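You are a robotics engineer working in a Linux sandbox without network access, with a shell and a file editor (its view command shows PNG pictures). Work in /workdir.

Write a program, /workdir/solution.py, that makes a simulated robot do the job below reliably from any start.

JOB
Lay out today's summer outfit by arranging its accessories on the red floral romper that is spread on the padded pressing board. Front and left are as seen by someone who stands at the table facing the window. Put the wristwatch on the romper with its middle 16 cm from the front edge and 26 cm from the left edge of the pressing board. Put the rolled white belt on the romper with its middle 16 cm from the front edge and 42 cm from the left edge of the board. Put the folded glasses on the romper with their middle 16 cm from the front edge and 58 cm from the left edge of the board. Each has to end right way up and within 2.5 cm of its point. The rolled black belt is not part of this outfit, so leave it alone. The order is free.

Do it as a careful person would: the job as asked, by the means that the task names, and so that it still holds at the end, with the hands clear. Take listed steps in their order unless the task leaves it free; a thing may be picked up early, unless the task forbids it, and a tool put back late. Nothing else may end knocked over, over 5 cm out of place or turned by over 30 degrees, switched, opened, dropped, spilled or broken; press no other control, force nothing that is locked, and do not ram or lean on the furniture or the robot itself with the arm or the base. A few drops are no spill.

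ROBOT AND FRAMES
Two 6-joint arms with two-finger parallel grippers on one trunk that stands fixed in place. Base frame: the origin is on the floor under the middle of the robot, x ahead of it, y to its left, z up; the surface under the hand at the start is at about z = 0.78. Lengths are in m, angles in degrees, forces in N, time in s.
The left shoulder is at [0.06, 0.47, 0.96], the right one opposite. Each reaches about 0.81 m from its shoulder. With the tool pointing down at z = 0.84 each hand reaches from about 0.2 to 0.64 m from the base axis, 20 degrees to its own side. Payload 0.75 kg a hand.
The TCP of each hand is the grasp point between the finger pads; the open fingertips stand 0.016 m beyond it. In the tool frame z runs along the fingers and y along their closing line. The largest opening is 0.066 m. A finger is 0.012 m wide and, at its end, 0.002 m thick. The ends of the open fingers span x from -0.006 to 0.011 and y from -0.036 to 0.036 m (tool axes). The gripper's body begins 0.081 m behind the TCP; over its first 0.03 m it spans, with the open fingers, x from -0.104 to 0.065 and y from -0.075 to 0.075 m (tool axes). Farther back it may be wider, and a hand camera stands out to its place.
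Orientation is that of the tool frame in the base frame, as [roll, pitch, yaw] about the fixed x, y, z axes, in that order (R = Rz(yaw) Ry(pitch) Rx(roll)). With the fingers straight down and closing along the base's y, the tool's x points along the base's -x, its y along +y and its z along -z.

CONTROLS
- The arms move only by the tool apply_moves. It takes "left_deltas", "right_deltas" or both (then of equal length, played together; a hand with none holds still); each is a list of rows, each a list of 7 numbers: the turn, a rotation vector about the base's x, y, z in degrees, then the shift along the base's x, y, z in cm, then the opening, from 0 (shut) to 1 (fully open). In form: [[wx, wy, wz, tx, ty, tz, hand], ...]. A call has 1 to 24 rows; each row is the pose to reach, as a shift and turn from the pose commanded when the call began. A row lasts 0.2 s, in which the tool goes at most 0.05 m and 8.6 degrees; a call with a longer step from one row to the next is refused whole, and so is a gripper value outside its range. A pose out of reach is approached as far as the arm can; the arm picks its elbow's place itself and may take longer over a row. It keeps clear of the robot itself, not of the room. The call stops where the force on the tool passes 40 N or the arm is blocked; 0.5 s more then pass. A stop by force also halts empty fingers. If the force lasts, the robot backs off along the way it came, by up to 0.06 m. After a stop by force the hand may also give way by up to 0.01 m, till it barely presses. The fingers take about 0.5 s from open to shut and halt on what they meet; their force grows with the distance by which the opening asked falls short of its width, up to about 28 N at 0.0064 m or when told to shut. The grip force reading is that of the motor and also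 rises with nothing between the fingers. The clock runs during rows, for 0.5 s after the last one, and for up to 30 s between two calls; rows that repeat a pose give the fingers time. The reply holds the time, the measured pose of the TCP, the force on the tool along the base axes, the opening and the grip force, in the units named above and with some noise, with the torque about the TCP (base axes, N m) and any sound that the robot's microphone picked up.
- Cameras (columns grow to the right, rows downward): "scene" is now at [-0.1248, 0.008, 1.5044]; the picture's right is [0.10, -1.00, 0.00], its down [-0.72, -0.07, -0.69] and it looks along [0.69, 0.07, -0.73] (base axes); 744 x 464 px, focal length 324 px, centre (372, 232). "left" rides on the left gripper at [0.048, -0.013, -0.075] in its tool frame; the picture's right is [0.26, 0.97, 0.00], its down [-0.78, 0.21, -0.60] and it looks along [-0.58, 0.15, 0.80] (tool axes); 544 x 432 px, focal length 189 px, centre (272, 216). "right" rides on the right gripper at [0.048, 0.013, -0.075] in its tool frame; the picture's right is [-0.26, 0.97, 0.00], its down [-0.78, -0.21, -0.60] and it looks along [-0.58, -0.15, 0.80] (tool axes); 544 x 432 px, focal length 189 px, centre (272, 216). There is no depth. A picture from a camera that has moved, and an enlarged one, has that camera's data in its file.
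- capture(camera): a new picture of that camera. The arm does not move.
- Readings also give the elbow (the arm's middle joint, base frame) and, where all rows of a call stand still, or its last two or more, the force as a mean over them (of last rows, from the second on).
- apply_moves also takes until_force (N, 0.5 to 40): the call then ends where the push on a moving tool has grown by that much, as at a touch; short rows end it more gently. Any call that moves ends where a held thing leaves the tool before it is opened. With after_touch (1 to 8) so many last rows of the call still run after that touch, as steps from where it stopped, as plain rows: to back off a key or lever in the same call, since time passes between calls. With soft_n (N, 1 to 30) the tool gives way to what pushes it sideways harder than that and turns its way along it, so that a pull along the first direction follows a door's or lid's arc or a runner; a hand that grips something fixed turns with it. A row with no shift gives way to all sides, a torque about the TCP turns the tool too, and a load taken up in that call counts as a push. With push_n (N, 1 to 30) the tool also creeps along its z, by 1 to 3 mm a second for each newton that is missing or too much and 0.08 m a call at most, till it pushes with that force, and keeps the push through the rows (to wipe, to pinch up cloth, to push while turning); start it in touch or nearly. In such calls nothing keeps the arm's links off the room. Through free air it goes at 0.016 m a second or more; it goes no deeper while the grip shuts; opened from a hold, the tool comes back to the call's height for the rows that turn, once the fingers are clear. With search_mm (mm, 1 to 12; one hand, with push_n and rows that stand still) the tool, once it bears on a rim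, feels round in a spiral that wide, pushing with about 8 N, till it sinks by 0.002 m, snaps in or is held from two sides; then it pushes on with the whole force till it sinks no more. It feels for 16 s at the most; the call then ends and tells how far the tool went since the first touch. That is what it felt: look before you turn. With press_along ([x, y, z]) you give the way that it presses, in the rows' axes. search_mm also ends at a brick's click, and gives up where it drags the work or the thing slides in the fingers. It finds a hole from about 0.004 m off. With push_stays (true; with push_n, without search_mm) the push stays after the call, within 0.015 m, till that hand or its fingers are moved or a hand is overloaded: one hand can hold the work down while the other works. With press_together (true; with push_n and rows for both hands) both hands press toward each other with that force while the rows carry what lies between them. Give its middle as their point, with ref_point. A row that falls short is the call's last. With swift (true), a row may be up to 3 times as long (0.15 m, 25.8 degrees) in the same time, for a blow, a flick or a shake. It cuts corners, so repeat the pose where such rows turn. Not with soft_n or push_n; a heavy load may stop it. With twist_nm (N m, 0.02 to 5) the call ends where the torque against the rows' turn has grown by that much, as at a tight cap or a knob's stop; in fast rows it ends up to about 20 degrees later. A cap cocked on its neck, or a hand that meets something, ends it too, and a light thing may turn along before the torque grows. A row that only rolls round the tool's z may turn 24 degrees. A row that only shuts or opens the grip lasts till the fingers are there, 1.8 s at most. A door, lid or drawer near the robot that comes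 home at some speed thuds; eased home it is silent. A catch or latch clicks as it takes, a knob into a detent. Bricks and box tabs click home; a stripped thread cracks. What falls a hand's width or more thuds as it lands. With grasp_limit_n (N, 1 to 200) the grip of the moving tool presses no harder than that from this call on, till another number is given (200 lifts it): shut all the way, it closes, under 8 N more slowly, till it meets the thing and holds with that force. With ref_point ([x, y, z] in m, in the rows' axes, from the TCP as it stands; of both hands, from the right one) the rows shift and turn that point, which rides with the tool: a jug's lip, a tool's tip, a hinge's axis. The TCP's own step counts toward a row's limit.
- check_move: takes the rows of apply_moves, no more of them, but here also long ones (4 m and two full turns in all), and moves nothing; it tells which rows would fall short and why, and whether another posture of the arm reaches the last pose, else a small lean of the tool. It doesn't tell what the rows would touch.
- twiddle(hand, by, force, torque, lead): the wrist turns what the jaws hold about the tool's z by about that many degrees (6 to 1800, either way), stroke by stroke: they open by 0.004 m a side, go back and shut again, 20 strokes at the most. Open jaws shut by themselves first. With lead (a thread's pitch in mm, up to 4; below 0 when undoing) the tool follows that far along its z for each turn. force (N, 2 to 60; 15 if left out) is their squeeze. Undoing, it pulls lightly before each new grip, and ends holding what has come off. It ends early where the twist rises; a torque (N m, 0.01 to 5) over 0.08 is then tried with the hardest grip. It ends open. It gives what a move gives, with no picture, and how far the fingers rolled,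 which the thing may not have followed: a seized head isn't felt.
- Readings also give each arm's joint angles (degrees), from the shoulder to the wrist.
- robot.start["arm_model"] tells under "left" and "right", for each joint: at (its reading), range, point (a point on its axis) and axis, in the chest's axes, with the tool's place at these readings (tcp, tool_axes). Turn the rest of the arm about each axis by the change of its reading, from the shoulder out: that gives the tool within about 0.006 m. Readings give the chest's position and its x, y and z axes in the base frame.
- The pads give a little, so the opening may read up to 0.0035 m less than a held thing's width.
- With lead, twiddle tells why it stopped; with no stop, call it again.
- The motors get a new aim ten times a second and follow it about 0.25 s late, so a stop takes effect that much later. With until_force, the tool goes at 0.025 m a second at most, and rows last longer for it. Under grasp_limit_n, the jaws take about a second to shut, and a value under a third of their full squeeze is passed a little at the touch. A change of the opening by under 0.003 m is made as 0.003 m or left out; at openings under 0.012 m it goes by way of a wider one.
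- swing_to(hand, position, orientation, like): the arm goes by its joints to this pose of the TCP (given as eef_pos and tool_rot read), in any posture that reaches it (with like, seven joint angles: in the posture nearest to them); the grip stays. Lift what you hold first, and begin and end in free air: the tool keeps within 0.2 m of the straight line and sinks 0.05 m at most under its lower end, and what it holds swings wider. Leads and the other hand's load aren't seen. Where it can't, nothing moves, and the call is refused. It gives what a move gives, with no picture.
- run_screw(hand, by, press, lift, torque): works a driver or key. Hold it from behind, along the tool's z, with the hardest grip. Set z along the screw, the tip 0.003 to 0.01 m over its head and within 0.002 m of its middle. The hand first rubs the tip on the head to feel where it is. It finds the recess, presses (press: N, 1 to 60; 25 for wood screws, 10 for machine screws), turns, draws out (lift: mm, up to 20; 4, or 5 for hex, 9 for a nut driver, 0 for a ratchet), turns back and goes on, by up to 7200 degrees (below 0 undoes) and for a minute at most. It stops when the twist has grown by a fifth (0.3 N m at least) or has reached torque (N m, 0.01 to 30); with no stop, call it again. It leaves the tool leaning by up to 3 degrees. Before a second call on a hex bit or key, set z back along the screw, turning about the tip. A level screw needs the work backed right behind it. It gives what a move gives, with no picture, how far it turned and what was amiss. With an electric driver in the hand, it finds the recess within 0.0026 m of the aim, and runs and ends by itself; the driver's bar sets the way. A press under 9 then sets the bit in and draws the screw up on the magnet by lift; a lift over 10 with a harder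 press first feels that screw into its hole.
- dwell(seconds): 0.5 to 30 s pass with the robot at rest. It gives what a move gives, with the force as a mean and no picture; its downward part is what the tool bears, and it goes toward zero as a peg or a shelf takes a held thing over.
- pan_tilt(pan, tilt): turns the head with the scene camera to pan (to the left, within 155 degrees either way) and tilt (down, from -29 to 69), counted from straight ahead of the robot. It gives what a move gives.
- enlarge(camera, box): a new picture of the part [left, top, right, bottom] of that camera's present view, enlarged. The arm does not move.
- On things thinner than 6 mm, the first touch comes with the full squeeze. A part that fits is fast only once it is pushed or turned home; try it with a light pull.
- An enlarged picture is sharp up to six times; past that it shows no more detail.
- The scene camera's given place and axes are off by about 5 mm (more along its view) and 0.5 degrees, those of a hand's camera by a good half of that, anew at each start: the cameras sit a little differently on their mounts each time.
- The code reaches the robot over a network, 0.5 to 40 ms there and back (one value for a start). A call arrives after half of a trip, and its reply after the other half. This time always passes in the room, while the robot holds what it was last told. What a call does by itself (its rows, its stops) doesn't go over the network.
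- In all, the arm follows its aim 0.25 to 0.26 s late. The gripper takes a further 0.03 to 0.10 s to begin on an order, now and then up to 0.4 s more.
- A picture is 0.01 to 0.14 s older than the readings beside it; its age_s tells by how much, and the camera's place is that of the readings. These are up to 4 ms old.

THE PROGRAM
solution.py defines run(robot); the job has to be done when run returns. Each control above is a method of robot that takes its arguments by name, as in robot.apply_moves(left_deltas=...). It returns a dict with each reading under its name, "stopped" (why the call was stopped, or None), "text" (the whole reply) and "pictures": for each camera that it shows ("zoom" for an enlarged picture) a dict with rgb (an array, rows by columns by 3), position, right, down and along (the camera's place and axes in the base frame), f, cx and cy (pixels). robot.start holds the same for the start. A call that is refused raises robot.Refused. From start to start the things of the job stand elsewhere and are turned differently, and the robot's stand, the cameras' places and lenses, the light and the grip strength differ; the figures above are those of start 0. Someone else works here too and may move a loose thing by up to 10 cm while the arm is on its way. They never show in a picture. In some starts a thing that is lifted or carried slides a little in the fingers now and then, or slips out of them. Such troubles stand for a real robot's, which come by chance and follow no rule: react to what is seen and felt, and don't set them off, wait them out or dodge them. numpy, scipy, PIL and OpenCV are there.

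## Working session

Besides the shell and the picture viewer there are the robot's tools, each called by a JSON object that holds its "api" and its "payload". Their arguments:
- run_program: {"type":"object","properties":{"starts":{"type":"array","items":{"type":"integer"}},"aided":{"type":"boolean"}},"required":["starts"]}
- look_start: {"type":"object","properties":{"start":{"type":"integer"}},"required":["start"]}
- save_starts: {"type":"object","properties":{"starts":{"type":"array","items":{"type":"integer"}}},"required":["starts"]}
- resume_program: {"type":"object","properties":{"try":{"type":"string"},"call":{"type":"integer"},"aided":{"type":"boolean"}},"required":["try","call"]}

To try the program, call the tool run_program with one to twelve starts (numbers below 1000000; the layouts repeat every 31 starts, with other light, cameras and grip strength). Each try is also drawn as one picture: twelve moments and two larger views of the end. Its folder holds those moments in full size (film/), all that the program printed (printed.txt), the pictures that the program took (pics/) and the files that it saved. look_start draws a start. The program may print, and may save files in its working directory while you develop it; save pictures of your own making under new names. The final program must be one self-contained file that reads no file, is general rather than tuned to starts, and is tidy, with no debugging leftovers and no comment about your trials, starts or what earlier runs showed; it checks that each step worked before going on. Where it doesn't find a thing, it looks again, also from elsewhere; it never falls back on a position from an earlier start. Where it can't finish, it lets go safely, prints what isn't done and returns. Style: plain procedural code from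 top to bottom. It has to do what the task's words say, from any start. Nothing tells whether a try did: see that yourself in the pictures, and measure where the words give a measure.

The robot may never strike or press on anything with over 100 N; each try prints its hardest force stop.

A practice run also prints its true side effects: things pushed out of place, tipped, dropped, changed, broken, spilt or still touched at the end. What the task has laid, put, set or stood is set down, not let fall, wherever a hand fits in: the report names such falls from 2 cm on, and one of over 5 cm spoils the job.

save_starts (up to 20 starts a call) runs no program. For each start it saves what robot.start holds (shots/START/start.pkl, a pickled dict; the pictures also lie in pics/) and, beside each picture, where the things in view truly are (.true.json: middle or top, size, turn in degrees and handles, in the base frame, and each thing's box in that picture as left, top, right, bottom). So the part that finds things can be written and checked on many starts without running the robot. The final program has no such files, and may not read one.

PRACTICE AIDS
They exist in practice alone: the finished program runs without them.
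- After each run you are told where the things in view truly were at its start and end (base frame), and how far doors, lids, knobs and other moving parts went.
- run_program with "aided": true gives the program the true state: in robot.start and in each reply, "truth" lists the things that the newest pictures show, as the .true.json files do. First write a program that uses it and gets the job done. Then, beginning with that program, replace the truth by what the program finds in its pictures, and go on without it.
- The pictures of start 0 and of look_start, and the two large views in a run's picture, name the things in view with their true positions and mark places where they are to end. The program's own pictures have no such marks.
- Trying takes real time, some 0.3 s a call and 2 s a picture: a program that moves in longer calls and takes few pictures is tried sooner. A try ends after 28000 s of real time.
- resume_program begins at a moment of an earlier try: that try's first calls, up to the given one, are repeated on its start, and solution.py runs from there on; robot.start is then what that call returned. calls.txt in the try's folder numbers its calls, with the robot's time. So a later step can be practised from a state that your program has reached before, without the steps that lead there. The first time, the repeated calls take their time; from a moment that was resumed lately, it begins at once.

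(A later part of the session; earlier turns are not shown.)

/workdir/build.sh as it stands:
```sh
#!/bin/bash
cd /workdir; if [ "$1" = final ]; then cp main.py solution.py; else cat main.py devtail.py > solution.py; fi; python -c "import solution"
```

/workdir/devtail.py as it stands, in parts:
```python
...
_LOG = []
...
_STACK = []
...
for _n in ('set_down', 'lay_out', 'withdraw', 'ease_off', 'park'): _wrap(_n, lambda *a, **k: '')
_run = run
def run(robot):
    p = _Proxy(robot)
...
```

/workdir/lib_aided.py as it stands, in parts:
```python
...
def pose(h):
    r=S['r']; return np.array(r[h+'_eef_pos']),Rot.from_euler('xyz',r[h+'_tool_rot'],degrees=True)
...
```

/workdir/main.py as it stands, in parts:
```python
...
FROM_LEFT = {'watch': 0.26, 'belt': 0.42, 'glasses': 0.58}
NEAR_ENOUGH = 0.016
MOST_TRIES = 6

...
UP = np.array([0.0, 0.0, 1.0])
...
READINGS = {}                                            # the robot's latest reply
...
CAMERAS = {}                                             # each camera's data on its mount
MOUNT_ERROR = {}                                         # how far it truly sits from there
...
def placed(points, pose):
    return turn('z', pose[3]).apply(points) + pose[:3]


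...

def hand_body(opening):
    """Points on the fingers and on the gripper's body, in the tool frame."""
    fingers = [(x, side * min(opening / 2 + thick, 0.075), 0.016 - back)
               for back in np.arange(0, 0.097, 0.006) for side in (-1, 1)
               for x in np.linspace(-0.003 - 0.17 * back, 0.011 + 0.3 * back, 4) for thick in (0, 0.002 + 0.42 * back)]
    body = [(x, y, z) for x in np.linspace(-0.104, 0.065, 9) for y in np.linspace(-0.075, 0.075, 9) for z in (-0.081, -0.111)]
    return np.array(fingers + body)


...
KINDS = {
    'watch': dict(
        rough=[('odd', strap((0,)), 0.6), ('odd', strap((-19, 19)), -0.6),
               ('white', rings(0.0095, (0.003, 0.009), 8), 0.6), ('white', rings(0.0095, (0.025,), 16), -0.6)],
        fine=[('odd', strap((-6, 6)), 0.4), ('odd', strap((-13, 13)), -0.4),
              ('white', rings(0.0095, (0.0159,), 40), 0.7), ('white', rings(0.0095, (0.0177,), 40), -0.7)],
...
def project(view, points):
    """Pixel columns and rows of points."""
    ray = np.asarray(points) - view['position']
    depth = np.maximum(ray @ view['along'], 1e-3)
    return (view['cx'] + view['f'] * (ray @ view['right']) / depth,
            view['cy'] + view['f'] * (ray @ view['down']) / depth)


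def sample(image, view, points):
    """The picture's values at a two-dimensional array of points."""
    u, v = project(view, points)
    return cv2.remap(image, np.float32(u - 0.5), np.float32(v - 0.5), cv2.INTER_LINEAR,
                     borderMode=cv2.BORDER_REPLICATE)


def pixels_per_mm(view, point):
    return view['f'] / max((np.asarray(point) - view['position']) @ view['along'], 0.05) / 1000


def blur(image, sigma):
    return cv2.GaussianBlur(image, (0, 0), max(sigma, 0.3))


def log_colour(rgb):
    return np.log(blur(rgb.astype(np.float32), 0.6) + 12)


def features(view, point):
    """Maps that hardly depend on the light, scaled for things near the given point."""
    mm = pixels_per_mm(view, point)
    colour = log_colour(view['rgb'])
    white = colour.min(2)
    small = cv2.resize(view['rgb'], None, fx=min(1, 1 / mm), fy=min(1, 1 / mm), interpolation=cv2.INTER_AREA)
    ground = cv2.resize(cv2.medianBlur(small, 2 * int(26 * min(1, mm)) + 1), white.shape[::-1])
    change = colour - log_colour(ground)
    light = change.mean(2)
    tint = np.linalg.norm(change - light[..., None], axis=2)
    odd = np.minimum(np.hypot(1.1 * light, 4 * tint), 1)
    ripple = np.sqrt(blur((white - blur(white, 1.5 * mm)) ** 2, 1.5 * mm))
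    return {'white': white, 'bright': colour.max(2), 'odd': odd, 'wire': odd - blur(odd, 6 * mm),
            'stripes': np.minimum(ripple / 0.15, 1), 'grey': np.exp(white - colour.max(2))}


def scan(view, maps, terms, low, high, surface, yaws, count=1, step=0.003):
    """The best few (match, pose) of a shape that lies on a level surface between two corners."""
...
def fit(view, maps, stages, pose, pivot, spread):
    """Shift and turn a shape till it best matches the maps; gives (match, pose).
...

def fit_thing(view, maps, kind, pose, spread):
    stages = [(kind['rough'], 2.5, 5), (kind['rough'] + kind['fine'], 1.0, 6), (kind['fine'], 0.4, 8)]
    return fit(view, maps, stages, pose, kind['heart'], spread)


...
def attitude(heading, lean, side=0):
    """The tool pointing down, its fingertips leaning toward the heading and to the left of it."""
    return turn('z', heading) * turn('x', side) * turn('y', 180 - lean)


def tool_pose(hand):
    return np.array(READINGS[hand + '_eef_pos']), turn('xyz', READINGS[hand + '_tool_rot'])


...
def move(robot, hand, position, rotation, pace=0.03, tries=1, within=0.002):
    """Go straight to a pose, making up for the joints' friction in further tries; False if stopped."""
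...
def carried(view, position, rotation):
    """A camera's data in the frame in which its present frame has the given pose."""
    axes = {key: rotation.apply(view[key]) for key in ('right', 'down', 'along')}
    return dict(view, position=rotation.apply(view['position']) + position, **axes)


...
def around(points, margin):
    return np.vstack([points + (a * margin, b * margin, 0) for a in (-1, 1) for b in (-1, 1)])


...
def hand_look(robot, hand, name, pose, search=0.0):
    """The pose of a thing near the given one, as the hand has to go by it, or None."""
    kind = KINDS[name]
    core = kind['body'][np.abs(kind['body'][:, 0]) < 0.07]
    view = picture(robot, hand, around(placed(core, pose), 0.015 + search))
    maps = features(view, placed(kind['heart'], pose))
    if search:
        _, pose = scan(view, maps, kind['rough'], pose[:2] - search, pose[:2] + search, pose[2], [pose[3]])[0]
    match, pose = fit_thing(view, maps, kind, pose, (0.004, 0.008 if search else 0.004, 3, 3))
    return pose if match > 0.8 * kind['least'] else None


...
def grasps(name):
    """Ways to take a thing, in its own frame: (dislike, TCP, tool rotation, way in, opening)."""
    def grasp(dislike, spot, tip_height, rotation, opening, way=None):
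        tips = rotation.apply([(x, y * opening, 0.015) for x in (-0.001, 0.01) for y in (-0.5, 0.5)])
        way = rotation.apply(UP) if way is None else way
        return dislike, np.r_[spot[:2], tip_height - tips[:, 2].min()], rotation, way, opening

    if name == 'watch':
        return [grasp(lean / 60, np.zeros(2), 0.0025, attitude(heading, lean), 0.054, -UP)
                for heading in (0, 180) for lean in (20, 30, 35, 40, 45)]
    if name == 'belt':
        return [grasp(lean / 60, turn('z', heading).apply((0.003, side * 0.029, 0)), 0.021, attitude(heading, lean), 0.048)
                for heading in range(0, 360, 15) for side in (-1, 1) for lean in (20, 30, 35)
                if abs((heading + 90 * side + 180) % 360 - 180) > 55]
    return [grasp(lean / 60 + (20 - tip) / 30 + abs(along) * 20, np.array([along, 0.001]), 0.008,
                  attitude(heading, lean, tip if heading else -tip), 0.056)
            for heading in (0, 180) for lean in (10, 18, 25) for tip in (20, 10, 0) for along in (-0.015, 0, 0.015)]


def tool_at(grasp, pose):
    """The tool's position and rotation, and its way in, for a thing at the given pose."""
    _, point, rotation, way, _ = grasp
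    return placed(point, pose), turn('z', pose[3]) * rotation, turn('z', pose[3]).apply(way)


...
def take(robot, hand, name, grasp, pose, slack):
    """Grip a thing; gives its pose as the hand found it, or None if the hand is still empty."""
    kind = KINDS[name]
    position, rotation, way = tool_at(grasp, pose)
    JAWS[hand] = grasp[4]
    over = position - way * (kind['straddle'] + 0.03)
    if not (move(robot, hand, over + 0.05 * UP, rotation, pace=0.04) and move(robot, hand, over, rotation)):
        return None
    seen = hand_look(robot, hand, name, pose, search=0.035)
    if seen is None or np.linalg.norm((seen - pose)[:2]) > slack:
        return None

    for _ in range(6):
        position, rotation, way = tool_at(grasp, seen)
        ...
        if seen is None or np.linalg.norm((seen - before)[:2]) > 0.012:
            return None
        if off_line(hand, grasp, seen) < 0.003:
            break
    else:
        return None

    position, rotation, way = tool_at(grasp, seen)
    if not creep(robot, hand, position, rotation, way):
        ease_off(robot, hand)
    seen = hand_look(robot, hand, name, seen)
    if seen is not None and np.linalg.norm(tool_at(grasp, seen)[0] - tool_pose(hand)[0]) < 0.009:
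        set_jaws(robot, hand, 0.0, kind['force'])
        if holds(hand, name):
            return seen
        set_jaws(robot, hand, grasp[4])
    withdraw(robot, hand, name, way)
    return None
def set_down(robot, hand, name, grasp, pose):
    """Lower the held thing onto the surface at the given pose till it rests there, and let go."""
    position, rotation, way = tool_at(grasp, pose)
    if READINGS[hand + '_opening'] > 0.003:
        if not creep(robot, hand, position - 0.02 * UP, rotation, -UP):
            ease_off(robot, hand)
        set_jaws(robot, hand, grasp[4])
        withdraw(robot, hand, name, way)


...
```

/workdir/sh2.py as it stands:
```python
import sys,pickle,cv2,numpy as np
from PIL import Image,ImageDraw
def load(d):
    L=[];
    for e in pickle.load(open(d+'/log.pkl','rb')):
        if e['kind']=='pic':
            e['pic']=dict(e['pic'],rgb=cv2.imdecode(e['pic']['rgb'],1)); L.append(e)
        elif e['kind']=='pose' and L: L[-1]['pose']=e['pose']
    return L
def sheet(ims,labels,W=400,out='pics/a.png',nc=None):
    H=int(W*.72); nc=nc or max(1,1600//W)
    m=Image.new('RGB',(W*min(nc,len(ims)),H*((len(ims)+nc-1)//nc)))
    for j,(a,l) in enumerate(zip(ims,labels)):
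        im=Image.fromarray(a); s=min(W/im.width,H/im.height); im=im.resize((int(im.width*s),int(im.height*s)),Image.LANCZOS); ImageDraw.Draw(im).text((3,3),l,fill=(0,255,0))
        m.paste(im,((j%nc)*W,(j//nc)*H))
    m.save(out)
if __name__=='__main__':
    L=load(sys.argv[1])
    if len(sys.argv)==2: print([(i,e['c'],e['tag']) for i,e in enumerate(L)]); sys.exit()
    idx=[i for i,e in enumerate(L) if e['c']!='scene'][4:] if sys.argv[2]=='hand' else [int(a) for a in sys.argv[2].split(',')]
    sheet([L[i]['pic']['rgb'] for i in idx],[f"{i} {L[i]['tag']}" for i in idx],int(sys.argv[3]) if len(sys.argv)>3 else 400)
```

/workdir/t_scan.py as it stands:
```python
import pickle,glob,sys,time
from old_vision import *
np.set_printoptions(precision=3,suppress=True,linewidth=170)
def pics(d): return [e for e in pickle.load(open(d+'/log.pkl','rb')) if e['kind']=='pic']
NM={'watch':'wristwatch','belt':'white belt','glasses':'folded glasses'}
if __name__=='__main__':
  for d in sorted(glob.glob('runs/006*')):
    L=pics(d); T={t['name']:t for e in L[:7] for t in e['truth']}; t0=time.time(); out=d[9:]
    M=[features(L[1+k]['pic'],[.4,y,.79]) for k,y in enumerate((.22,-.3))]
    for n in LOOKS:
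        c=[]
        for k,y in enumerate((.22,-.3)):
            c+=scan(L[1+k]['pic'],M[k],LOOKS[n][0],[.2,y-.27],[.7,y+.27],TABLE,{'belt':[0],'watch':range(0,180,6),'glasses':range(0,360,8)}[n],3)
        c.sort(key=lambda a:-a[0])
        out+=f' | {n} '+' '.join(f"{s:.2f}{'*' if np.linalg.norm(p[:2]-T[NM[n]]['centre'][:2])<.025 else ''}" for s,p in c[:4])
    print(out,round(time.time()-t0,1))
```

```bash
cd /workdir && python sh2.py runs/007_start9 11,36,37,39,51,52,54,72,85,137,138,154,180,196,40,195; grep -v "'scene'" runs/007_start9/log.txt | grep -E "^(hand_look|take|creep|make_plan|survey)|o 0.0[0-3]" | sed -n '40,200p' | cut -c1-170
```

```text
creep: False left [ -1.8   1.1 -26.3]
    #93 t98 l cmd [ 0.  0. 12.] got [-0.4  0.   0.1] at [0.6172, 0.0977, 0.8131] F[8.6, -4.7, 1.5] o 0.0386 j6 28.3  
creep: True left [-2.9  0.7 -4. ]
survey: belt miss 322 glasses miss 265 missing ['watch']
make_plan: belt right point [ 0.0104 -0.0272  0.039 ] z [ 0.554   0.1485 -0.8192] az 15 turn 0 strain 0.00 0.03 clear 64 78
hand_look: belt m 0.66 [ 0.2924 -0.0815  0.7819  2.4839] change [16.5  1.1  1.9  2.5] vs true [10.   0.3  2.9] yaw 2 tilt 1.0
hand_look: belt m 0.71 [ 0.2899 -0.0817  0.7803 14.4015] change [-2.5 -0.1 -1.7 11.9] vs true [7.2 4.3 1.3] yaw 14 tilt 1.0
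hand_look: belt m 0.63 [ 0.2898 -0.0828  0.7789 12.8113] change [-0.1 -1.2 -1.4 -1.6] vs true [ 7.2  2.6 -0.1] yaw 13 tilt 1.0
creep: False left [ 14.9   7.2 -21.1]
hand_look: belt m 0.53 [ 0.2891 -0.0826  0.7789 15.0282] change [-0.7  0.2  0.   2.2] vs true [ 6.3  3.5 -0.1] yaw 15 tilt 1.0
creep: True left [0.1 0.4 1.2]
take: FAILED
survey: belt miss 322 glasses miss 265 missing ['watch']
make_plan: belt right point [ 0.0104 -0.0272  0.039 ] z [ 0.554   0.1485 -0.8192] az 15 turn 0 strain 0.00 0.03 clear 64 78
hand_look: belt m 0.63 [ 0.2922 -0.0814  0.7823  2.6051] change [16.3  1.3  2.3  2.7] vs true [9.9 0.5 3.3] yaw 3 tilt 1.0
hand_look: belt m 0.70 [ 0.2903 -0.0818  0.7798  3.1214] change [-2.  -0.4 -2.5  0.5] vs true [7.9 0.3 0.8] yaw 3 tilt 1.0
hand_look: belt m 0.70 [ 0.2901 -0.0818  0.7802 12.1224] change [-0.1 -0.1  0.4  9. ] vs true [7.5 3.3 1.2] yaw 12 tilt 1.0
hand_look: belt m 0.73 [ 0.29   -0.0823  0.7789  3.2805] change [-0.1 -0.5 -1.3 -8.8] vs true [ 7.6 -0.2 -0.1] yaw 3 tilt 1.0
hand_look: belt m 0.69 [ 0.2905 -0.0812  0.7801 10.9235] change [0.4 1.1 1.1 7.6] vs true [7.9 3.5 1.1] yaw 11 tilt 1.0
hand_look: belt m 0.72 [ 0.2902 -0.0819  0.779   2.9538] change [-0.2 -0.6 -1.1 -8. ] vs true [7.9 0.2 0. ] yaw 3 tilt 1.0
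hand_look: belt m 0.70 [ 0.2907 -0.0813  0.7799  2.3965] change [ 0.5  0.6  0.8 -0.6] vs true [8.3 0.5 0.9] yaw 2 tilt 1.0
creep: True left [-0.6 -1.8 -0.9]
hand_look: belt m 0.27 None change None 
creep: True left [-0.5  0.2 -2.1]
take: FAILED
survey: belt miss 326 glasses miss 265 missing ['watch']
make_plan: belt right point [ 0.0104 -0.0272  0.039 ] z [ 0.554   0.1485 -0.8192] az 14 turn 0 strain 0.00 0.04 clear 66 78
hand_look: belt m 0.66 [ 0.2884 -0.0814  0.7823  2.3271] change [16.3  1.4  2.3  2.8] vs true [9.1 0.4 3.3] yaw 2 tilt 1.0
hand_look: belt m 0.70 [ 0.2872 -0.0817  0.7799  2.7039] change [-1.3 -0.3 -2.4  0.4] vs true [7.8 0.2 0.9] yaw 3 tilt 1.0
creep: False left [  5.8  -1.4 -17. ]
hand_look: belt m 0.58 [ 0.2956 -0.0735  0.78    6.208 ] change [8.4 8.2 0.1 3.5] vs true [6.2 1.6 1. ] yaw 6 tilt 1.0
creep: True left [-0.6  0.5  0.7]
take: FAILED
survey: belt miss 324 glasses miss 265 missing ['watch']
make_plan: belt right point [ 0.0104 -0.0272  0.039 ] z [ 0.554   0.1485 -0.8192] az 15 turn 0 strain 0.00 0.03 clear 65 78
hand_look: belt m 0.63 [ 0.2903 -0.0811  0.782   3.2904] change [16.4  1.1  2.   3.3] vs true [9.9 1.  3. ] yaw 3 tilt 1.0
hand_look: belt m 0.68 [ 0.2882 -0.0812  0.7799 12.1873] change [-2.1 -0.2 -2.1  8.9] vs true [7.6 3.9 0.9] yaw 12 tilt 1.0
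hand_look: belt m 0.73 [ 0.2883 -0.0818  0.7788  3.1675] change [ 0.1 -0.5 -1.1 -9. ] vs true [ 7.9  0.3 -0.2] yaw 3 tilt 1.0
hand_look: belt m 0.68 [ 0.2886 -0.0809  0.7802  2.9969] change [ 0.3  0.9  1.4 -0.2] vs true [8.2 1.1 1.2] yaw 3 tilt 1.0
creep: True left [-1.5 -2.5 -0.8]
hand_look: belt m 0.20 None change None 
creep: True left [ 0.9  0.5 -2. ]
take: FAILED
survey: belt miss 326 glasses miss 265 missing ['watch']
make_plan: belt right point [ 0.0104 -0.0272  0.039 ] z [ 0.554   0.1485 -0.8192] az 15 turn 0 strain 0.00 0.03 clear 67 78
hand_look: belt m 0.68 [ 0.288  -0.0804  0.7823  2.5206] change [16.5  1.2  2.3  2.6] vs true [9.7 0.5 3.3] yaw 3 tilt 1.0
hand_look: belt m 0.68 [ 0.2853 -0.0806  0.7801  7.5678] change [-2.7 -0.2 -2.2  5. ] vs true [6.9 2.  1.1] yaw 8 tilt 1.0
creep: False left [ 0.8 -2.7 -9. ]
hand_look: belt m 0.33 None change None 
creep: True left [ 0.2 -0.9 -1.8]
take: FAILED
survey: belt miss 329 glasses miss 265 missing ['watch']
make_plan: belt right point [ 0.0104 -0.0272  0.039 ] z [ 0.554   0.1485 -0.8192] az 15 turn 0 strain 0.00 0.03 clear 66 78
hand_look: belt m 0.63 [ 0.285  -0.0821  0.7823  3.7671] change [16.1  1.1  2.3  3.3] vs true [9.6 0.2 3.3] yaw 3 tilt 1.0
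hand_look: belt m 0.68 [ 0.2832 -0.0822  0.7803  7.4019] change [-1.8 -0.1 -2.   3.6] vs true [7.8 1.3 1.3] yaw 6 tilt 1.0
creep: False left [-0.3 -3.3 -8.5]
hand_look: belt m 0.26 None change None 
creep: True left [ 2.  -0.2 -0.7]
take: FAILED
survey: belt miss 331 glasses miss 265 missing ['watch']
make_plan: glasses right point [0.     0.001  0.0343] z [ 0.4226 -0.31   -0.8517] az 8 turn 5 strain 0.00 0.00 clear 15 80
hand_look: glasses m 0.39 [ 0.3714 -0.2241  0.7878  2.0467] change [21.2 -1.3  7.8  2.7] vs true [11.4 -5.1  7.8] yaw 2 tilt 0.0
hand_look: glasses m 0.03 None change None 
take: FAILED
survey: belt miss 331 glasses miss 271 missing ['watch']
make_plan: glasses right point [0.     0.001  0.0331] z [ 0.1736 -0.3368 -0.9254] az 3 turn 40 strain 0.00 0.04 clear 15 84
hand_look: glasses m 0.45 [ 0.3646 -0.1748  0.79   -0.1458] change [14.  -2.6 10.   0.4] vs true [ 5.6 -6.8 10. ] yaw -0 tilt 0.0
hand_look: glasses m 0.45 [ 0.3638 -0.174   0.789   0.4921] change [-0.8  0.8 -1.   0.6] vs true [ 4.8 -6.   9. ] yaw 0 tilt 0.0
creep: True left [-0.1  1.4  1.5]
hand_look: glasses m 0.13 None change None 
creep: True left [-1.2 -0.2 -0.7]
take: FAILED
survey: belt miss 331 glasses miss 265 missing ['watch']
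make_plan: glasses right point [0.     0.001  0.0339] z [ 0.309  -0.3253 -0.8937] az 8 turn 15 strain 0.00 0.05 clear 14 81
hand_look: glasses m 0.38 [ 0.3721 -0.1834  0.7851  3.4143] change [17.6 -2.9  5.1  2. ] vs true [ 8.1 -6.4  5.1] yaw 1 tilt 0.0
hand_look: glasses m 0.41 [ 0.37   -0.1818  0.7889  2.8121] change [-2.1  1.6  3.7 -0.6] vs true [ 6.  -4.8  8.9] yaw 1 tilt 0.0
creep: True left [0.7 2.1 0. ]
hand_look: glasses m 0.34 [ 0.376  -0.1951  0.7857  7.5342] change [  6.  -13.3  -3.2   4.7] vs true [ 6.  -3.1 -1.3] yaw 2 tilt 0.0
creep: True left [-0.  -1.2 -0.3]
take: FAILED
survey: belt miss 331 glasses miss 258 missing ['watch']
make_plan: glasses right point [0.     0.001  0.0343] z [ 0.4226 -0.31   -0.8517] az 14 turn 0 strain 0.00 0.00 clear 14 80
hand_look: glasses m 0.36 [ 0.3811 -0.1932  0.786   5.8565] change [20.7 -1.3  6.   0.9] vs true [11.1 -5.2  6. ] yaw -0 tilt 0.0
hand_look: glasses m 0.37 [ 0.3781 -0.1927  0.7864  7.2483] change [-3.   0.5  0.4  1.4] vs true [ 8.1 -4.7  6.4] yaw 1 tilt 0.0
creep: True left [2.2 1.2 0.7]
hand_look: glasses m 0.28 [ 0.3808 -0.1979  0.7841  7.8902] change [ 2.7 -5.2 -2.4  0.6] vs true [ 7.8 -3.9  4.1] yaw -1 tilt 0.0
    #452 t346 r cmd [0. 0. 0.] got [ 1.6  1.  -0.6] at [0.3773, -0.1919, 0.8194] F[-1.4, 1.7, 6.5] o 0.0396 j6 50.4  
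take: ok width 0.0396 off [ 3.3 -5.  -1. ]
    #453 t347 r cmd [ 3.3 -5.  35. ] got [ 0.8 -7.2 20.2] at [0.3781, -0.1991, 0.8396] F[5.7, 8.7, -8.2] o 0.0396 j6 52.9  
    #454 t347 r cmd [ 2.5  2.2 14.8] got [ 1.4 -1.3 12.7] at [0.3795, -0.2004, 0.8523] F[1.8, 1.2, -8.2] o 0.0396 j6 54.1  
    #455 t351 r cmd [255.6 -36.7   2.1] got [255.5 -31.4  10.8] at [0.635, -0.2318, 0.8631] F[-23.6, -13.5, 0.5] o 0.0396 j6 60.5  
    #456 t351 r cmd [ 0.1 -5.3 -8.7] got [ 0.5 -4.5 -8.5] at [0.6355, -0.2363, 0.8546] F[-23.8, -14.7, -0.3] o 0.0396 j6 60.8  
    #457 t352 r cmd [-0.4 -0.8 -5. ] got [ 2.  -0.9 -0.2] at [0.6375, -0.2372, 0.8544] F[-2.4, -1.7, 4.1] o 0.0396 j6 60.4  
    #458 t353 r cmd [-2.4  0.1 -5. ] got [-1.3 -1.6 -4. ] at [0.6362, -0.2388, 0.8504] F[6.1, 3.8, 5.3] o 0.0396 j6 60.3  
    #459 t354 r cmd [-1.1  1.7 -5. ] got [-1.3  1.9 -5. ] at [0.6349, -0.2369, 0.8454] F[6.5, 3.7, 5.1] o 0.0396 j6 59.9  
    #460 t354 r cmd [ 0.2 -0.2 -5. ] got [-2.2  1.3 -7.5] at [0.6327, -0.2356, 0.8379] F[-14.4, -7.3, 1.7] o 0.0396 j6 59.6  
    #461 t355 r cmd [ 2.4 -1.5 -5. ] got [ 1.8 -1.4 -4.3] at [0.6345, -0.237, 0.8336] F[-8.8, -4.3, 4.4] o 0.0396 j6 59.0  
    #462 t356 r cmd [ 0.6 -0.1 -5. ] got [ 2.6  0.4 -1.5] at [0.6371, -0.2366, 0.8321] F[0.8, 1.0, 6.1] o 0.0396 j6 58.1  
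    #463 t357 r cmd [-2.  -0.5 -5. ] got [ 1.2 -0.9 -1. ] at [0.6383, -0.2375, 0.8311] F[-0.8, -0.5, 6.8] o 0.0396 j6 57.8  
    #464 t357 r cmd [-3.2  0.4 -5. ] got [-1.   0.5 -1.2] at [0.6373, -0.237, 0.8299] F[8.8, 5.3, 8.5] o 0.0396 j6 57.8  
creep: False left [ -2.2  -0.1 -17.5]
    #465 t358 r cmd [ 0.  0. 12.] got [-2.2 -2.3 -0.6] at [0.6351, -0.2393, 0.8293] F[13.8, 6.8, 4.0] o 0.0396 j6 58.6  
creep: True left [ 0.6 -0.4 -2.4]
survey: belt miss 331 glasses miss 20 missing ['watch']
make_plan: glasses right point [0.     0.001  0.0343] z [ 0.4226 -0.31   -0.8517] az 17 turn 0 strain 0.00 0.00 clear 86 77
hand_look: glasses m 0.17 None change None 
take: FAILED
survey: belt miss 331 glasses miss 20 missing ['watch']
make_plan: glasses right point [0.     0.001  0.0343] z [ 0.4226 -0.31   -0.8517] az 17 turn 0 strain 0.00 0.00 clear 86 77
hand_look: glasses m 0.16 None change None 
take: FAILED
survey: belt miss 331 glasses miss 20 missing ['watch']
```

View /workdir/pics/a.png

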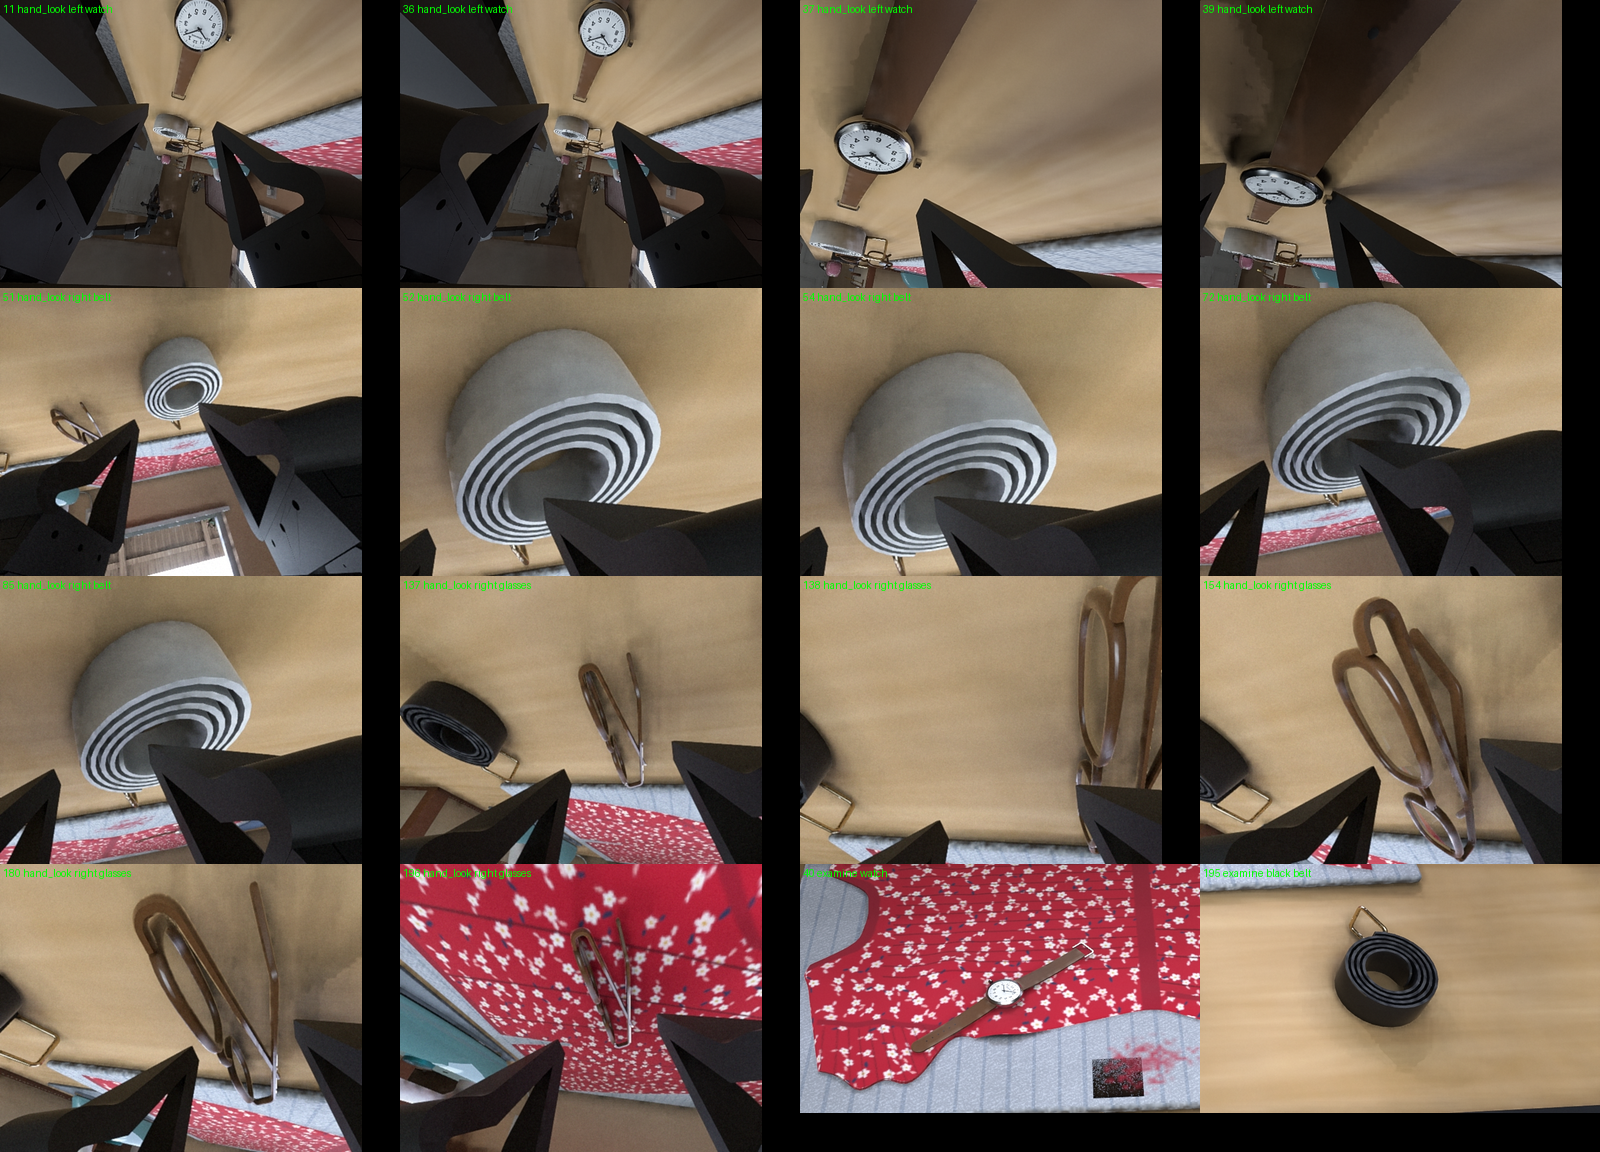

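```bash
cd /workdir && cat > ed.py <<'E'
def rep(a,b,f='main.py'):
    s=open(f).read(); assert s.count(a)==1,(s.count(a),a); open(f,'w').write(s.replace(a,b))
def func(name,new,f='main.py'):
    import re
    s=open(f).read(); m=re.search(r'^def '+name+r'\(.*?(?=^\S|\Z)',s[s.index('def '+name+'('):].replace('\n','\n',1),re.S|re.M)
    i=s.index('\ndef '+name+'(')+1; j=s.index('\n',i)
    m=re.search(r'\n\n\n(?=\S)',s[j:]); k=j+m.start()+1 if m else len(s)
    open(f,'w').write(s[:i]+new.strip('\n')+'\n'+s[k:])
E
python - <<'E'
from ed import *
func('hand_body','''
def finger(opening, side, length=0.097):
    """Points on the end of one finger, in the tool frame."""
    return np.array([(x, side * min(opening / 2 + thick, 0.075), 0.016 - back)
                     for back in np.arange(0, length, 0.006) for thick in (0, 0.002 + 0.42 * back)
                     for x in np.linspace(-0.003 - 0.17 * back, 0.011 + 0.3 * back, 4)])


def hand_body(opening):
    """Points on the fingers and on the gripper's body, in the tool frame."""
    body = [(x, y, z) for x in np.linspace(-0.104, 0.065, 9) for y in np.linspace(-0.075, 0.075, 9) for z in (-0.081, -0.111)]
    return np.vstack([finger(opening, -1), finger(opening, 1), body])
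''')
func('features','''
def features(view, point):
    """Maps that hardly depend on the light, scaled for things near the given point."""
    mm = pixels_per_mm(view, point)
    colour = log_colour(view['rgb'])
    white = colour.min(2)
    filled = np.where(view['hidden'][..., None], np.median(view['rgb'][~view['hidden']], axis=0), view['rgb'])
    small = cv2.resize(np.uint8(filled), None, fx=min(1, 1 / mm), fy=min(1, 1 / mm), interpolation=cv2.INTER_AREA)
    ground = cv2.resize(cv2.medianBlur(small, 2 * int(26 * min(1, mm)) + 1), white.shape[::-1])
    change = colour - log_colour(ground)
    light = change.mean(2)
    tint = np.linalg.norm(change - light[..., None], axis=2)
    odd = np.minimum(np.hypot(1.1 * light, 4 * tint), 1) * ~view['hidden']
    ripple = np.sqrt(blur((white - blur(white, 1.5 * mm)) ** 2, 1.5 * mm))
    return {'white': white, 'bright': colour.max(2), 'odd': odd, 'wire': odd - blur(odd, 6 * mm),
            'stripes': np.minimum(ripple / 0.15, 1), 'grey': np.exp(white - colour.max(2))}
''')
func('fit_thing','''
def in_sight(view, terms, pose):
    """The terms without the points that lie behind the fingers or outside the picture."""
    hidden = np.float32(view['hidden'])
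    hidden[[0, -1]] = hidden[:, [0, -1]] = 1
    shown = [sample(hidden, view, placed(points, pose)[None])[0] < 0.5 for _, points, _ in terms]
    return [(name, points[keep] if keep.sum() > 3 else points, weight) for (name, points, weight), keep in zip(terms, shown)]


def fit_thing(view, maps, kind, pose, spread):
    rough, fine = in_sight(view, kind['rough'], pose), in_sight(view, kind['fine'], pose)
    return fit(view, maps, [(rough, 2.5, 5), (rough + fine, 1.0, 6), (fine, 0.4, 8)], pose, kind['heart'], spread)
''')
func('creep','''
def creep(robot, hand, position, rotation, way, step=0.005, firm=0.0):
    """Go to a pose in short steps along a line; False if the hand comes to rest on something.

    Friction holds the arm still for some steps at first.  Within `firm` of the end a touch is
    expected, and the hand gives in sooner.
    """
    left = (position - tool_pose(hand)[0]) @ way
    under_way, stalls = False, 0
    while left > 0.001:
        ahead = min(step, left + 0.001)
        if not move(robot, hand, position - way * (left - ahead), rotation):
            return False
        before, left = left, (position - tool_pose(hand)[0]) @ way
        under_way = under_way or before - left > 0.6 * ahead
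        stalls = stalls + 1 if before - left < 0.4 * ahead else 0
        if stalls >= (7 if not under_way else 2 if left < firm else 3):
            return False
    return True
''')
func('picture','''
def outline_mask(view, points):
    corners = np.stack(project(view, points), -1).clip(-1e4, 1e4)
    mask = np.zeros(view['rgb'].shape[:2], np.uint8)
    return cv2.fillConvexPoly(mask, cv2.convexHull(np.int32(corners)), 1) > 0


def picture(robot, camera, points):
    """An enlarged picture of the part of the camera's view that holds the points."""
    origin, rotation = (np.zeros(3), Rotation.identity()) if camera == 'scene' else tool_pose(camera)
    u, v = project(carried(CAMERAS[camera], origin, rotation), points)
    height, width = CAMERAS[camera]['rgb'].shape[:2]
    left, top = int(np.clip(u.min(), 0, width - 40)), int(np.clip(v.min(), 0, height - 40))
    box = [left, top, int(np.clip(u.max(), left + 40, width)), int(np.clip(v.max(), top + 40, height))]
    view = dict(robot.enlarge(camera=camera, box=box)['pictures']['zoom'])
    view['position'] = view['position'] + rotation.apply(MOUNT_ERROR.get(camera, np.zeros(3)))
    view['hidden'] = np.zeros(view['rgb'].shape[:2], bool)
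    if camera != 'scene':
        for side in (-1, 1):
            points = around(finger(READINGS[camera + '_opening'], side, 0.07), 0.001)
            view['hidden'] |= outline_mask(view, rotation.apply(points) + origin)
    return view
''')
rep("""    match, pose = fit_thing(view, maps, kind, pose, (0.004, 0.008 if search else 0.004, 3, 3))
    return pose if match > 0.8 * kind['least'] else None""",
"""    match, seen = fit_thing(view, maps, kind, pose, (0.004, 0.008 if search else 0.004, 3, 3))
    if name == 'belt' or not search:
        seen[3] = pose[3]
    return seen if match > 0.8 * kind['least'] else None""")
rep("np.array([along, 0.001]), 0.008,","np.array([along, 0.001 + 0.00035 * tip]), 0.008,")
rep("attitude(heading, lean, tip if heading else -tip), 0.056)","attitude(heading, lean, tip if heading else -tip), 0.058)")
rep("over = position - way * (kind['straddle'] + 0.03)","over = position - rotation.apply(UP) * (kind['straddle'] + 0.035)")
rep("""    if not creep(robot, hand, position, rotation, way):
        ease_off""","""    if not creep(robot, hand, position, rotation, way, firm=0.006):
        ease_off""")
rep("if not creep(robot, hand, position - 0.02 * UP, rotation, -UP):","if not creep(robot, hand, position - 0.02 * UP, rotation, -UP, firm=0.032):")
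rep("MOST_TRIES = 6","MOST_TRIES = 3")
rep("NEAR_ENOUGH = 0.016","NEAR_ENOUGH = 0.05")
s=open('devtail.py').read()
s=s.replace("""_run = run
""","""_sd = set_down
def set_down(robot, hand, name, grasp, pose):
    _STACK.append('held ' + name); robot.capture(camera=hand); _LOG.append(dict(kind='pose', pose=pose, grasp=(grasp[1], grasp[2].as_matrix())))
    picture(robot, 'scene', around(pose[None, :3], 0.2)); _STACK.pop()
    _sd(robot, hand, name, grasp, pose)
    _STACK.append('after ' + name); core = KINDS[name]['body'][np.abs(KINDS[name]['body'][:, 0]) < 0.07]
    picture(robot, hand, around(placed(core, pose), 0.025)); _LOG.append(dict(kind='pose', pose=pose))
    p, R, _ = tool_at(grasp, pose); move(robot, hand, p - R.apply(UP) * (KINDS[name]['straddle'] + .035), R, tries=2)
    picture(robot, hand, around(placed(core, pose), 0.05)); _LOG.append(dict(kind='pose', pose=pose)); _STACK.pop()
_run = run
""")
open('devtail.py','w').write(s)
E
./build.sh; python t_fit.py hand
```

```text
start0|0.72 6,-2,8,-2,-1,2      |0.72 7,-1,6,-2,-1,2      |1.07 -6,3,4,-1,-2,4      |0.90 -7,4,3,-1,-2,4      |0.41 -1,3,5,-1,-2,3      |0.41 -2,3,6,-1,-2,3       0.6
start1|0.80 1,3,1,-0,0,4        |0.79 1,3,-0,0,-0,4       |1.04 1,-10,5,-3,-5,7     |0.42 -8,1,6,-0,-6,1      |0.38 23,-4,2,-4,-3,4     |0.38 11,0,7,-4,-3,5       0.6
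start10|0.93 -6,4,-4,2,-2,-1     |0.93 -6,1,-4,2,-2,-2     |1.07 8,-1,-1,-0,-1,0     |0.82 7,-1,0,-1,-1,13     |0.36 7,-5,-0,-0,0,-0     |0.36 8,-6,1,0,-1,-0       0.6
start11|0.88 2,3,-9,2,-5,-2      |0.86 -0,1,-9,2,-5,-0     |0.95 -7,17,4,4,-2,-1     |0.80 -7,16,3,4,-2,0      |0.45 3,13,1,5,-2,-2      |0.43 1,12,3,4,-2,-1       0.6
start14|0.69 8,-1,10,-2,-2,3     |0.70 8,0,9,-2,-2,3       |1.10 -5,-0,-4,3,2,-2     |0.85 -3,-2,-4,3,2,-2     |0.39 -8,0,-6,3,2,-4      |0.39 -6,-1,-5,2,2,-4      0.6
start18|1.05 7,7,3,-1,-3,2       |1.01 6,8,3,-0,-3,1       |0.99 2,2,-0,-0,-1,2      |0.81 2,2,-1,0,-1,2       |0.39 1,-1,1,-0,1,1       |0.41 1,-1,1,0,-0,1        0.6
start3|0.90 8,6,6,-1,-3,4       |0.89 8,8,5,-0,-2,4       |1.08 4,-10,-0,-2,-2,3    |0.94 5,-9,-1,-2,-2,-25   |0.37 -1,-9,2,-2,1,2      |0.37 -1,-9,1,-1,0,2       0.6
start4|0.78 -5,-4,-4,2,-1,-2    |0.75 -5,-7,-5,2,-1,-2    |1.24 -5,4,-4,0,0,2       |0.87 -4,3,-4,0,0,2       |0.38 -5,3,-7,-0,3,1      |0.35 -4,2,-6,1,2,1        0.6
start7|0.82 -3,-2,-3,1,-2,-2    |0.81 -2,-3,-3,1,-2,-3    |1.11 4,-3,-1,-1,-0,2     |0.70 5,-2,-2,-1,-1,2     |0.42 -1,-5,-3,-1,2,1     |0.42 0,-5,-3,-1,1,0       0.6
start8|0.72 -4,-9,1,-1,2,1      |0.73 -2,-10,-0,-1,1,1    |1.33 -6,7,-3,2,1,1       |1.16 -5,5,-3,2,0,0       |0.33 -8,6,-3,-1,3,-1     |0.28 -8,5,-1,-4,4,-1      0.6
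```

{"api": "run_program", "payload": {"starts": [9,8,7,1], "aided": true}}

```text
start 9: the program ran to its end; ended at 210 s after 233 calls; force stops 0; side effects: none; picture: runs/008_start9/film.png
truly, at the start (base frame, m): white belt middle [0.302, -0.082, 0.799], turned 0.0 degrees; red floral romper middle [0.765, -0.074, 0.793], its own corners [[0.477, -0.44, 0.793], [1.052, -0.439, 0.793], [1.005, 0.283, 0.793], [0.526, 0.283, 0.793]], 100% lying open; folded glasses middle [0.36, -0.219, 0.801], turned 0.0 degrees; wristwatch middle [0.281, 0.151, 0.785], turned 90.0 degrees; rolled belt middle [0.35, -0.4, 0.799], turned 0.0 degrees
truly, at the end (base frame, m): white belt middle [0.293, -0.083, 0.799], turned -10.0 degrees; red floral romper middle [0.765, -0.074, 0.793], its own corners [[0.477, -0.439, 0.793], [1.052, -0.439, 0.793], [1.005, 0.283, 0.793], [0.526, 0.283, 0.793]], 100% lying open; folded glasses middle [0.627, -0.234, 0.814], turned 6.0 degrees; wristwatch middle [0.229, 0.084, 0.785], turned 91.0 degrees; rolled belt middle [0.35, -0.4, 0.799], turned 0.0 degrees; left hasp middle [0.444, -0.79, 0.873], turned to 100.0 degrees (shut 0.0, open 100.0)
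truly, parts that move: left hasp turns from 0 (shut) to 100 (open) degrees: 100 at the start, 100 to 100 on the way, 100 at the end; iron heat dial turns from 0 (shut) to 270 (open) degrees: 0 at the start, 0 to 0 on the way, 0 at the end
Not done: the watch lies 39.7 cm from its point.
Not done: the belt lies 33.1 cm from its point.
takes 7 failed 6 ['survey: watch miss 397 belt miss 331 glasses miss 9 missing []']

start 8: the program ran to its end; ended at 226 s after 312 calls; force stops 1, the hardest at 40 N; side effects: none; picture: runs/008_start8/film.png
truly, at the start (base frame, m): white belt middle [0.353, -0.171, 0.799], turned 0.0 degrees; red floral romper middle [0.765, -0.074, 0.793], its own corners [[0.477, -0.44, 0.793], [1.052, -0.439, 0.793], [1.005, 0.283, 0.793], [0.526, 0.283, 0.793]], 100% lying open; folded glasses middle [0.314, -0.283, 0.801], turned 0.0 degrees; wristwatch middle [0.339, 0.205, 0.785], turned 90.0 degrees; rolled belt middle [0.35, -0.4, 0.799], turned 0.0 degrees
truly, at the end (base frame, m): white belt middle [0.347, -0.185, 0.799], turned 1.0 degrees; red floral romper middle [0.764, -0.075, 0.793], its own corners [[0.477, -0.44, 0.793], [1.052, -0.439, 0.793], [1.002, 0.281, 0.793], [0.525, 0.281, 0.793]], 100% lying open; folded glasses middle [0.623, -0.233, 0.814], turned -3.0 degrees; wristwatch middle [0.617, 0.084, 0.798], turned 139.0 degrees; rolled belt middle [0.35, -0.4, 0.799], turned 0.0 degrees; left hasp middle [0.444, -0.79, 0.873], turned to 100.0 degrees (shut 0.0, open 100.0)
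truly, parts that move: left hasp turns from 0 (shut) to 100 (open) degrees: 100 at the start, 100 to 100 on the way, 100 at the end; left table drawer slides from 0 (shut) to 340 (open) mm: 0 at the start, 0 to 0 on the way, 0 at the end; iron heat dial turns from 0 (shut) to 270 (open) degrees: 0 at the start, 0 to 0 on the way, 0 at the end
Not done: the belt lies 30.2 cm from its point.
takes 7 failed 5 ['survey: watch miss 13 belt miss 302 glasses miss 6 missing []']

start 7: the program ran to its end; ended at 183 s after 225 calls; force stops 0; side effects: none; picture: runs/008_start7/film.png
truly, at the start (base frame, m): white belt middle [0.355, -0.14, 0.799], turned 0.0 degrees; red floral romper middle [0.765, -0.124, 0.793], its own corners [[0.477, -0.49, 0.793], [1.052, -0.489, 0.793], [1.005, 0.233, 0.793], [0.526, 0.233, 0.793]], 100% lying open; folded glasses middle [0.297, -0.321, 0.801], turned 0.0 degrees; wristwatch middle [0.375, 0.199, 0.785], turned 90.0 degrees; rolled belt middle [0.35, -0.45, 0.799], turned 0.0 degrees
truly, at the end (base frame, m): white belt middle [0.342, -0.047, 0.799], turned -9.0 degrees; red floral romper middle [0.765, -0.124, 0.793], its own corners [[0.477, -0.489, 0.793], [1.052, -0.489, 0.793], [1.005, 0.233, 0.793], [0.526, 0.233, 0.793]], 100% lying open; folded glasses middle [0.627, -0.282, 0.814], turned 0.0 degrees; wristwatch middle [0.375, 0.199, 0.785], turned 90.0 degrees; rolled belt middle [0.35, -0.45, 0.799], turned 0.0 degrees; left table drawer middle [0.43, 0.65, 0.664], slid to 0.0 (shut 0.0, open 0.34); left hasp middle [0.444, -0.84, 0.873], turned to 100.0 degrees (shut 0.0, open 100.0)
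truly, parts that move: left hasp turns from 0 (shut) to 100 (open) degrees: 100 at the start, 100 to 100 on the way, 100 at the end; left table drawer slides from 0 (shut) to 340 (open) mm: 0 at the start, 0 to 0 on the way, 0 at the end; iron heat dial turns from 0 (shut) to 270 (open) degrees: 0 at the start, 0 to 0 on the way, 0 at the end
Not done: the watch lies 29.7 cm from its point.
Not done: the belt lies 29.2 cm from its point.
takes 7 failed 6 ['survey: watch miss 297 belt miss 292 glasses miss 5 missing []']

start 1: the program ran to its end; ended at 207 s after 289 calls; force stops 0; side effects: none; picture: runs/008_start1/film.png
truly, at the start (base frame, m): white belt middle [0.32, -0.152, 0.799], turned 0.0 degrees; red floral romper middle [0.765, -0.074, 0.793], its own corners [[0.477, -0.44, 0.793], [1.052, -0.439, 0.793], [1.005, 0.283, 0.793], [0.526, 0.283, 0.793]], 100% lying open; folded glasses middle [0.362, -0.311, 0.801], turned 0.0 degrees; wristwatch middle [0.306, 0.135, 0.785], turned 90.0 degrees; rolled belt middle [0.35, -0.4, 0.799], turned 0.0 degrees
truly, at the end (base frame, m): white belt middle [0.628, -0.07, 0.812], turned 20.0 degrees; red floral romper middle [0.765, -0.075, 0.793], its own corners [[0.477, -0.439, 0.793], [1.052, -0.439, 0.793], [1.004, 0.283, 0.793], [0.525, 0.279, 0.793]], 100% lying open; folded glasses middle [0.625, -0.227, 0.814], turned 14.0 degrees; wristwatch middle [0.629, 0.094, 0.799], turned 136.0 degrees; rolled belt middle [0.35, -0.4, 0.799], turned 0.0 degrees; left hasp middle [0.444, -0.79, 0.873], turned to 100.0 degrees (shut 0.0, open 100.0)
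truly, parts that move: left hasp turns from 0 (shut) to 100 (open) degrees: 100 at the start, 100 to 100 on the way, 100 at the end; left table drawer slides from 0 (shut) to 340 (open) mm: 0 at the start, 0 to 0 on the way, 0 at the end; iron heat dial turns from 0 (shut) to 270 (open) degrees: 0 at the start, 0 to 0 on the way, 0 at the end
takes 6 failed 3 ['survey: watch miss 5 belt miss 2 glasses miss 3 missing []']
```

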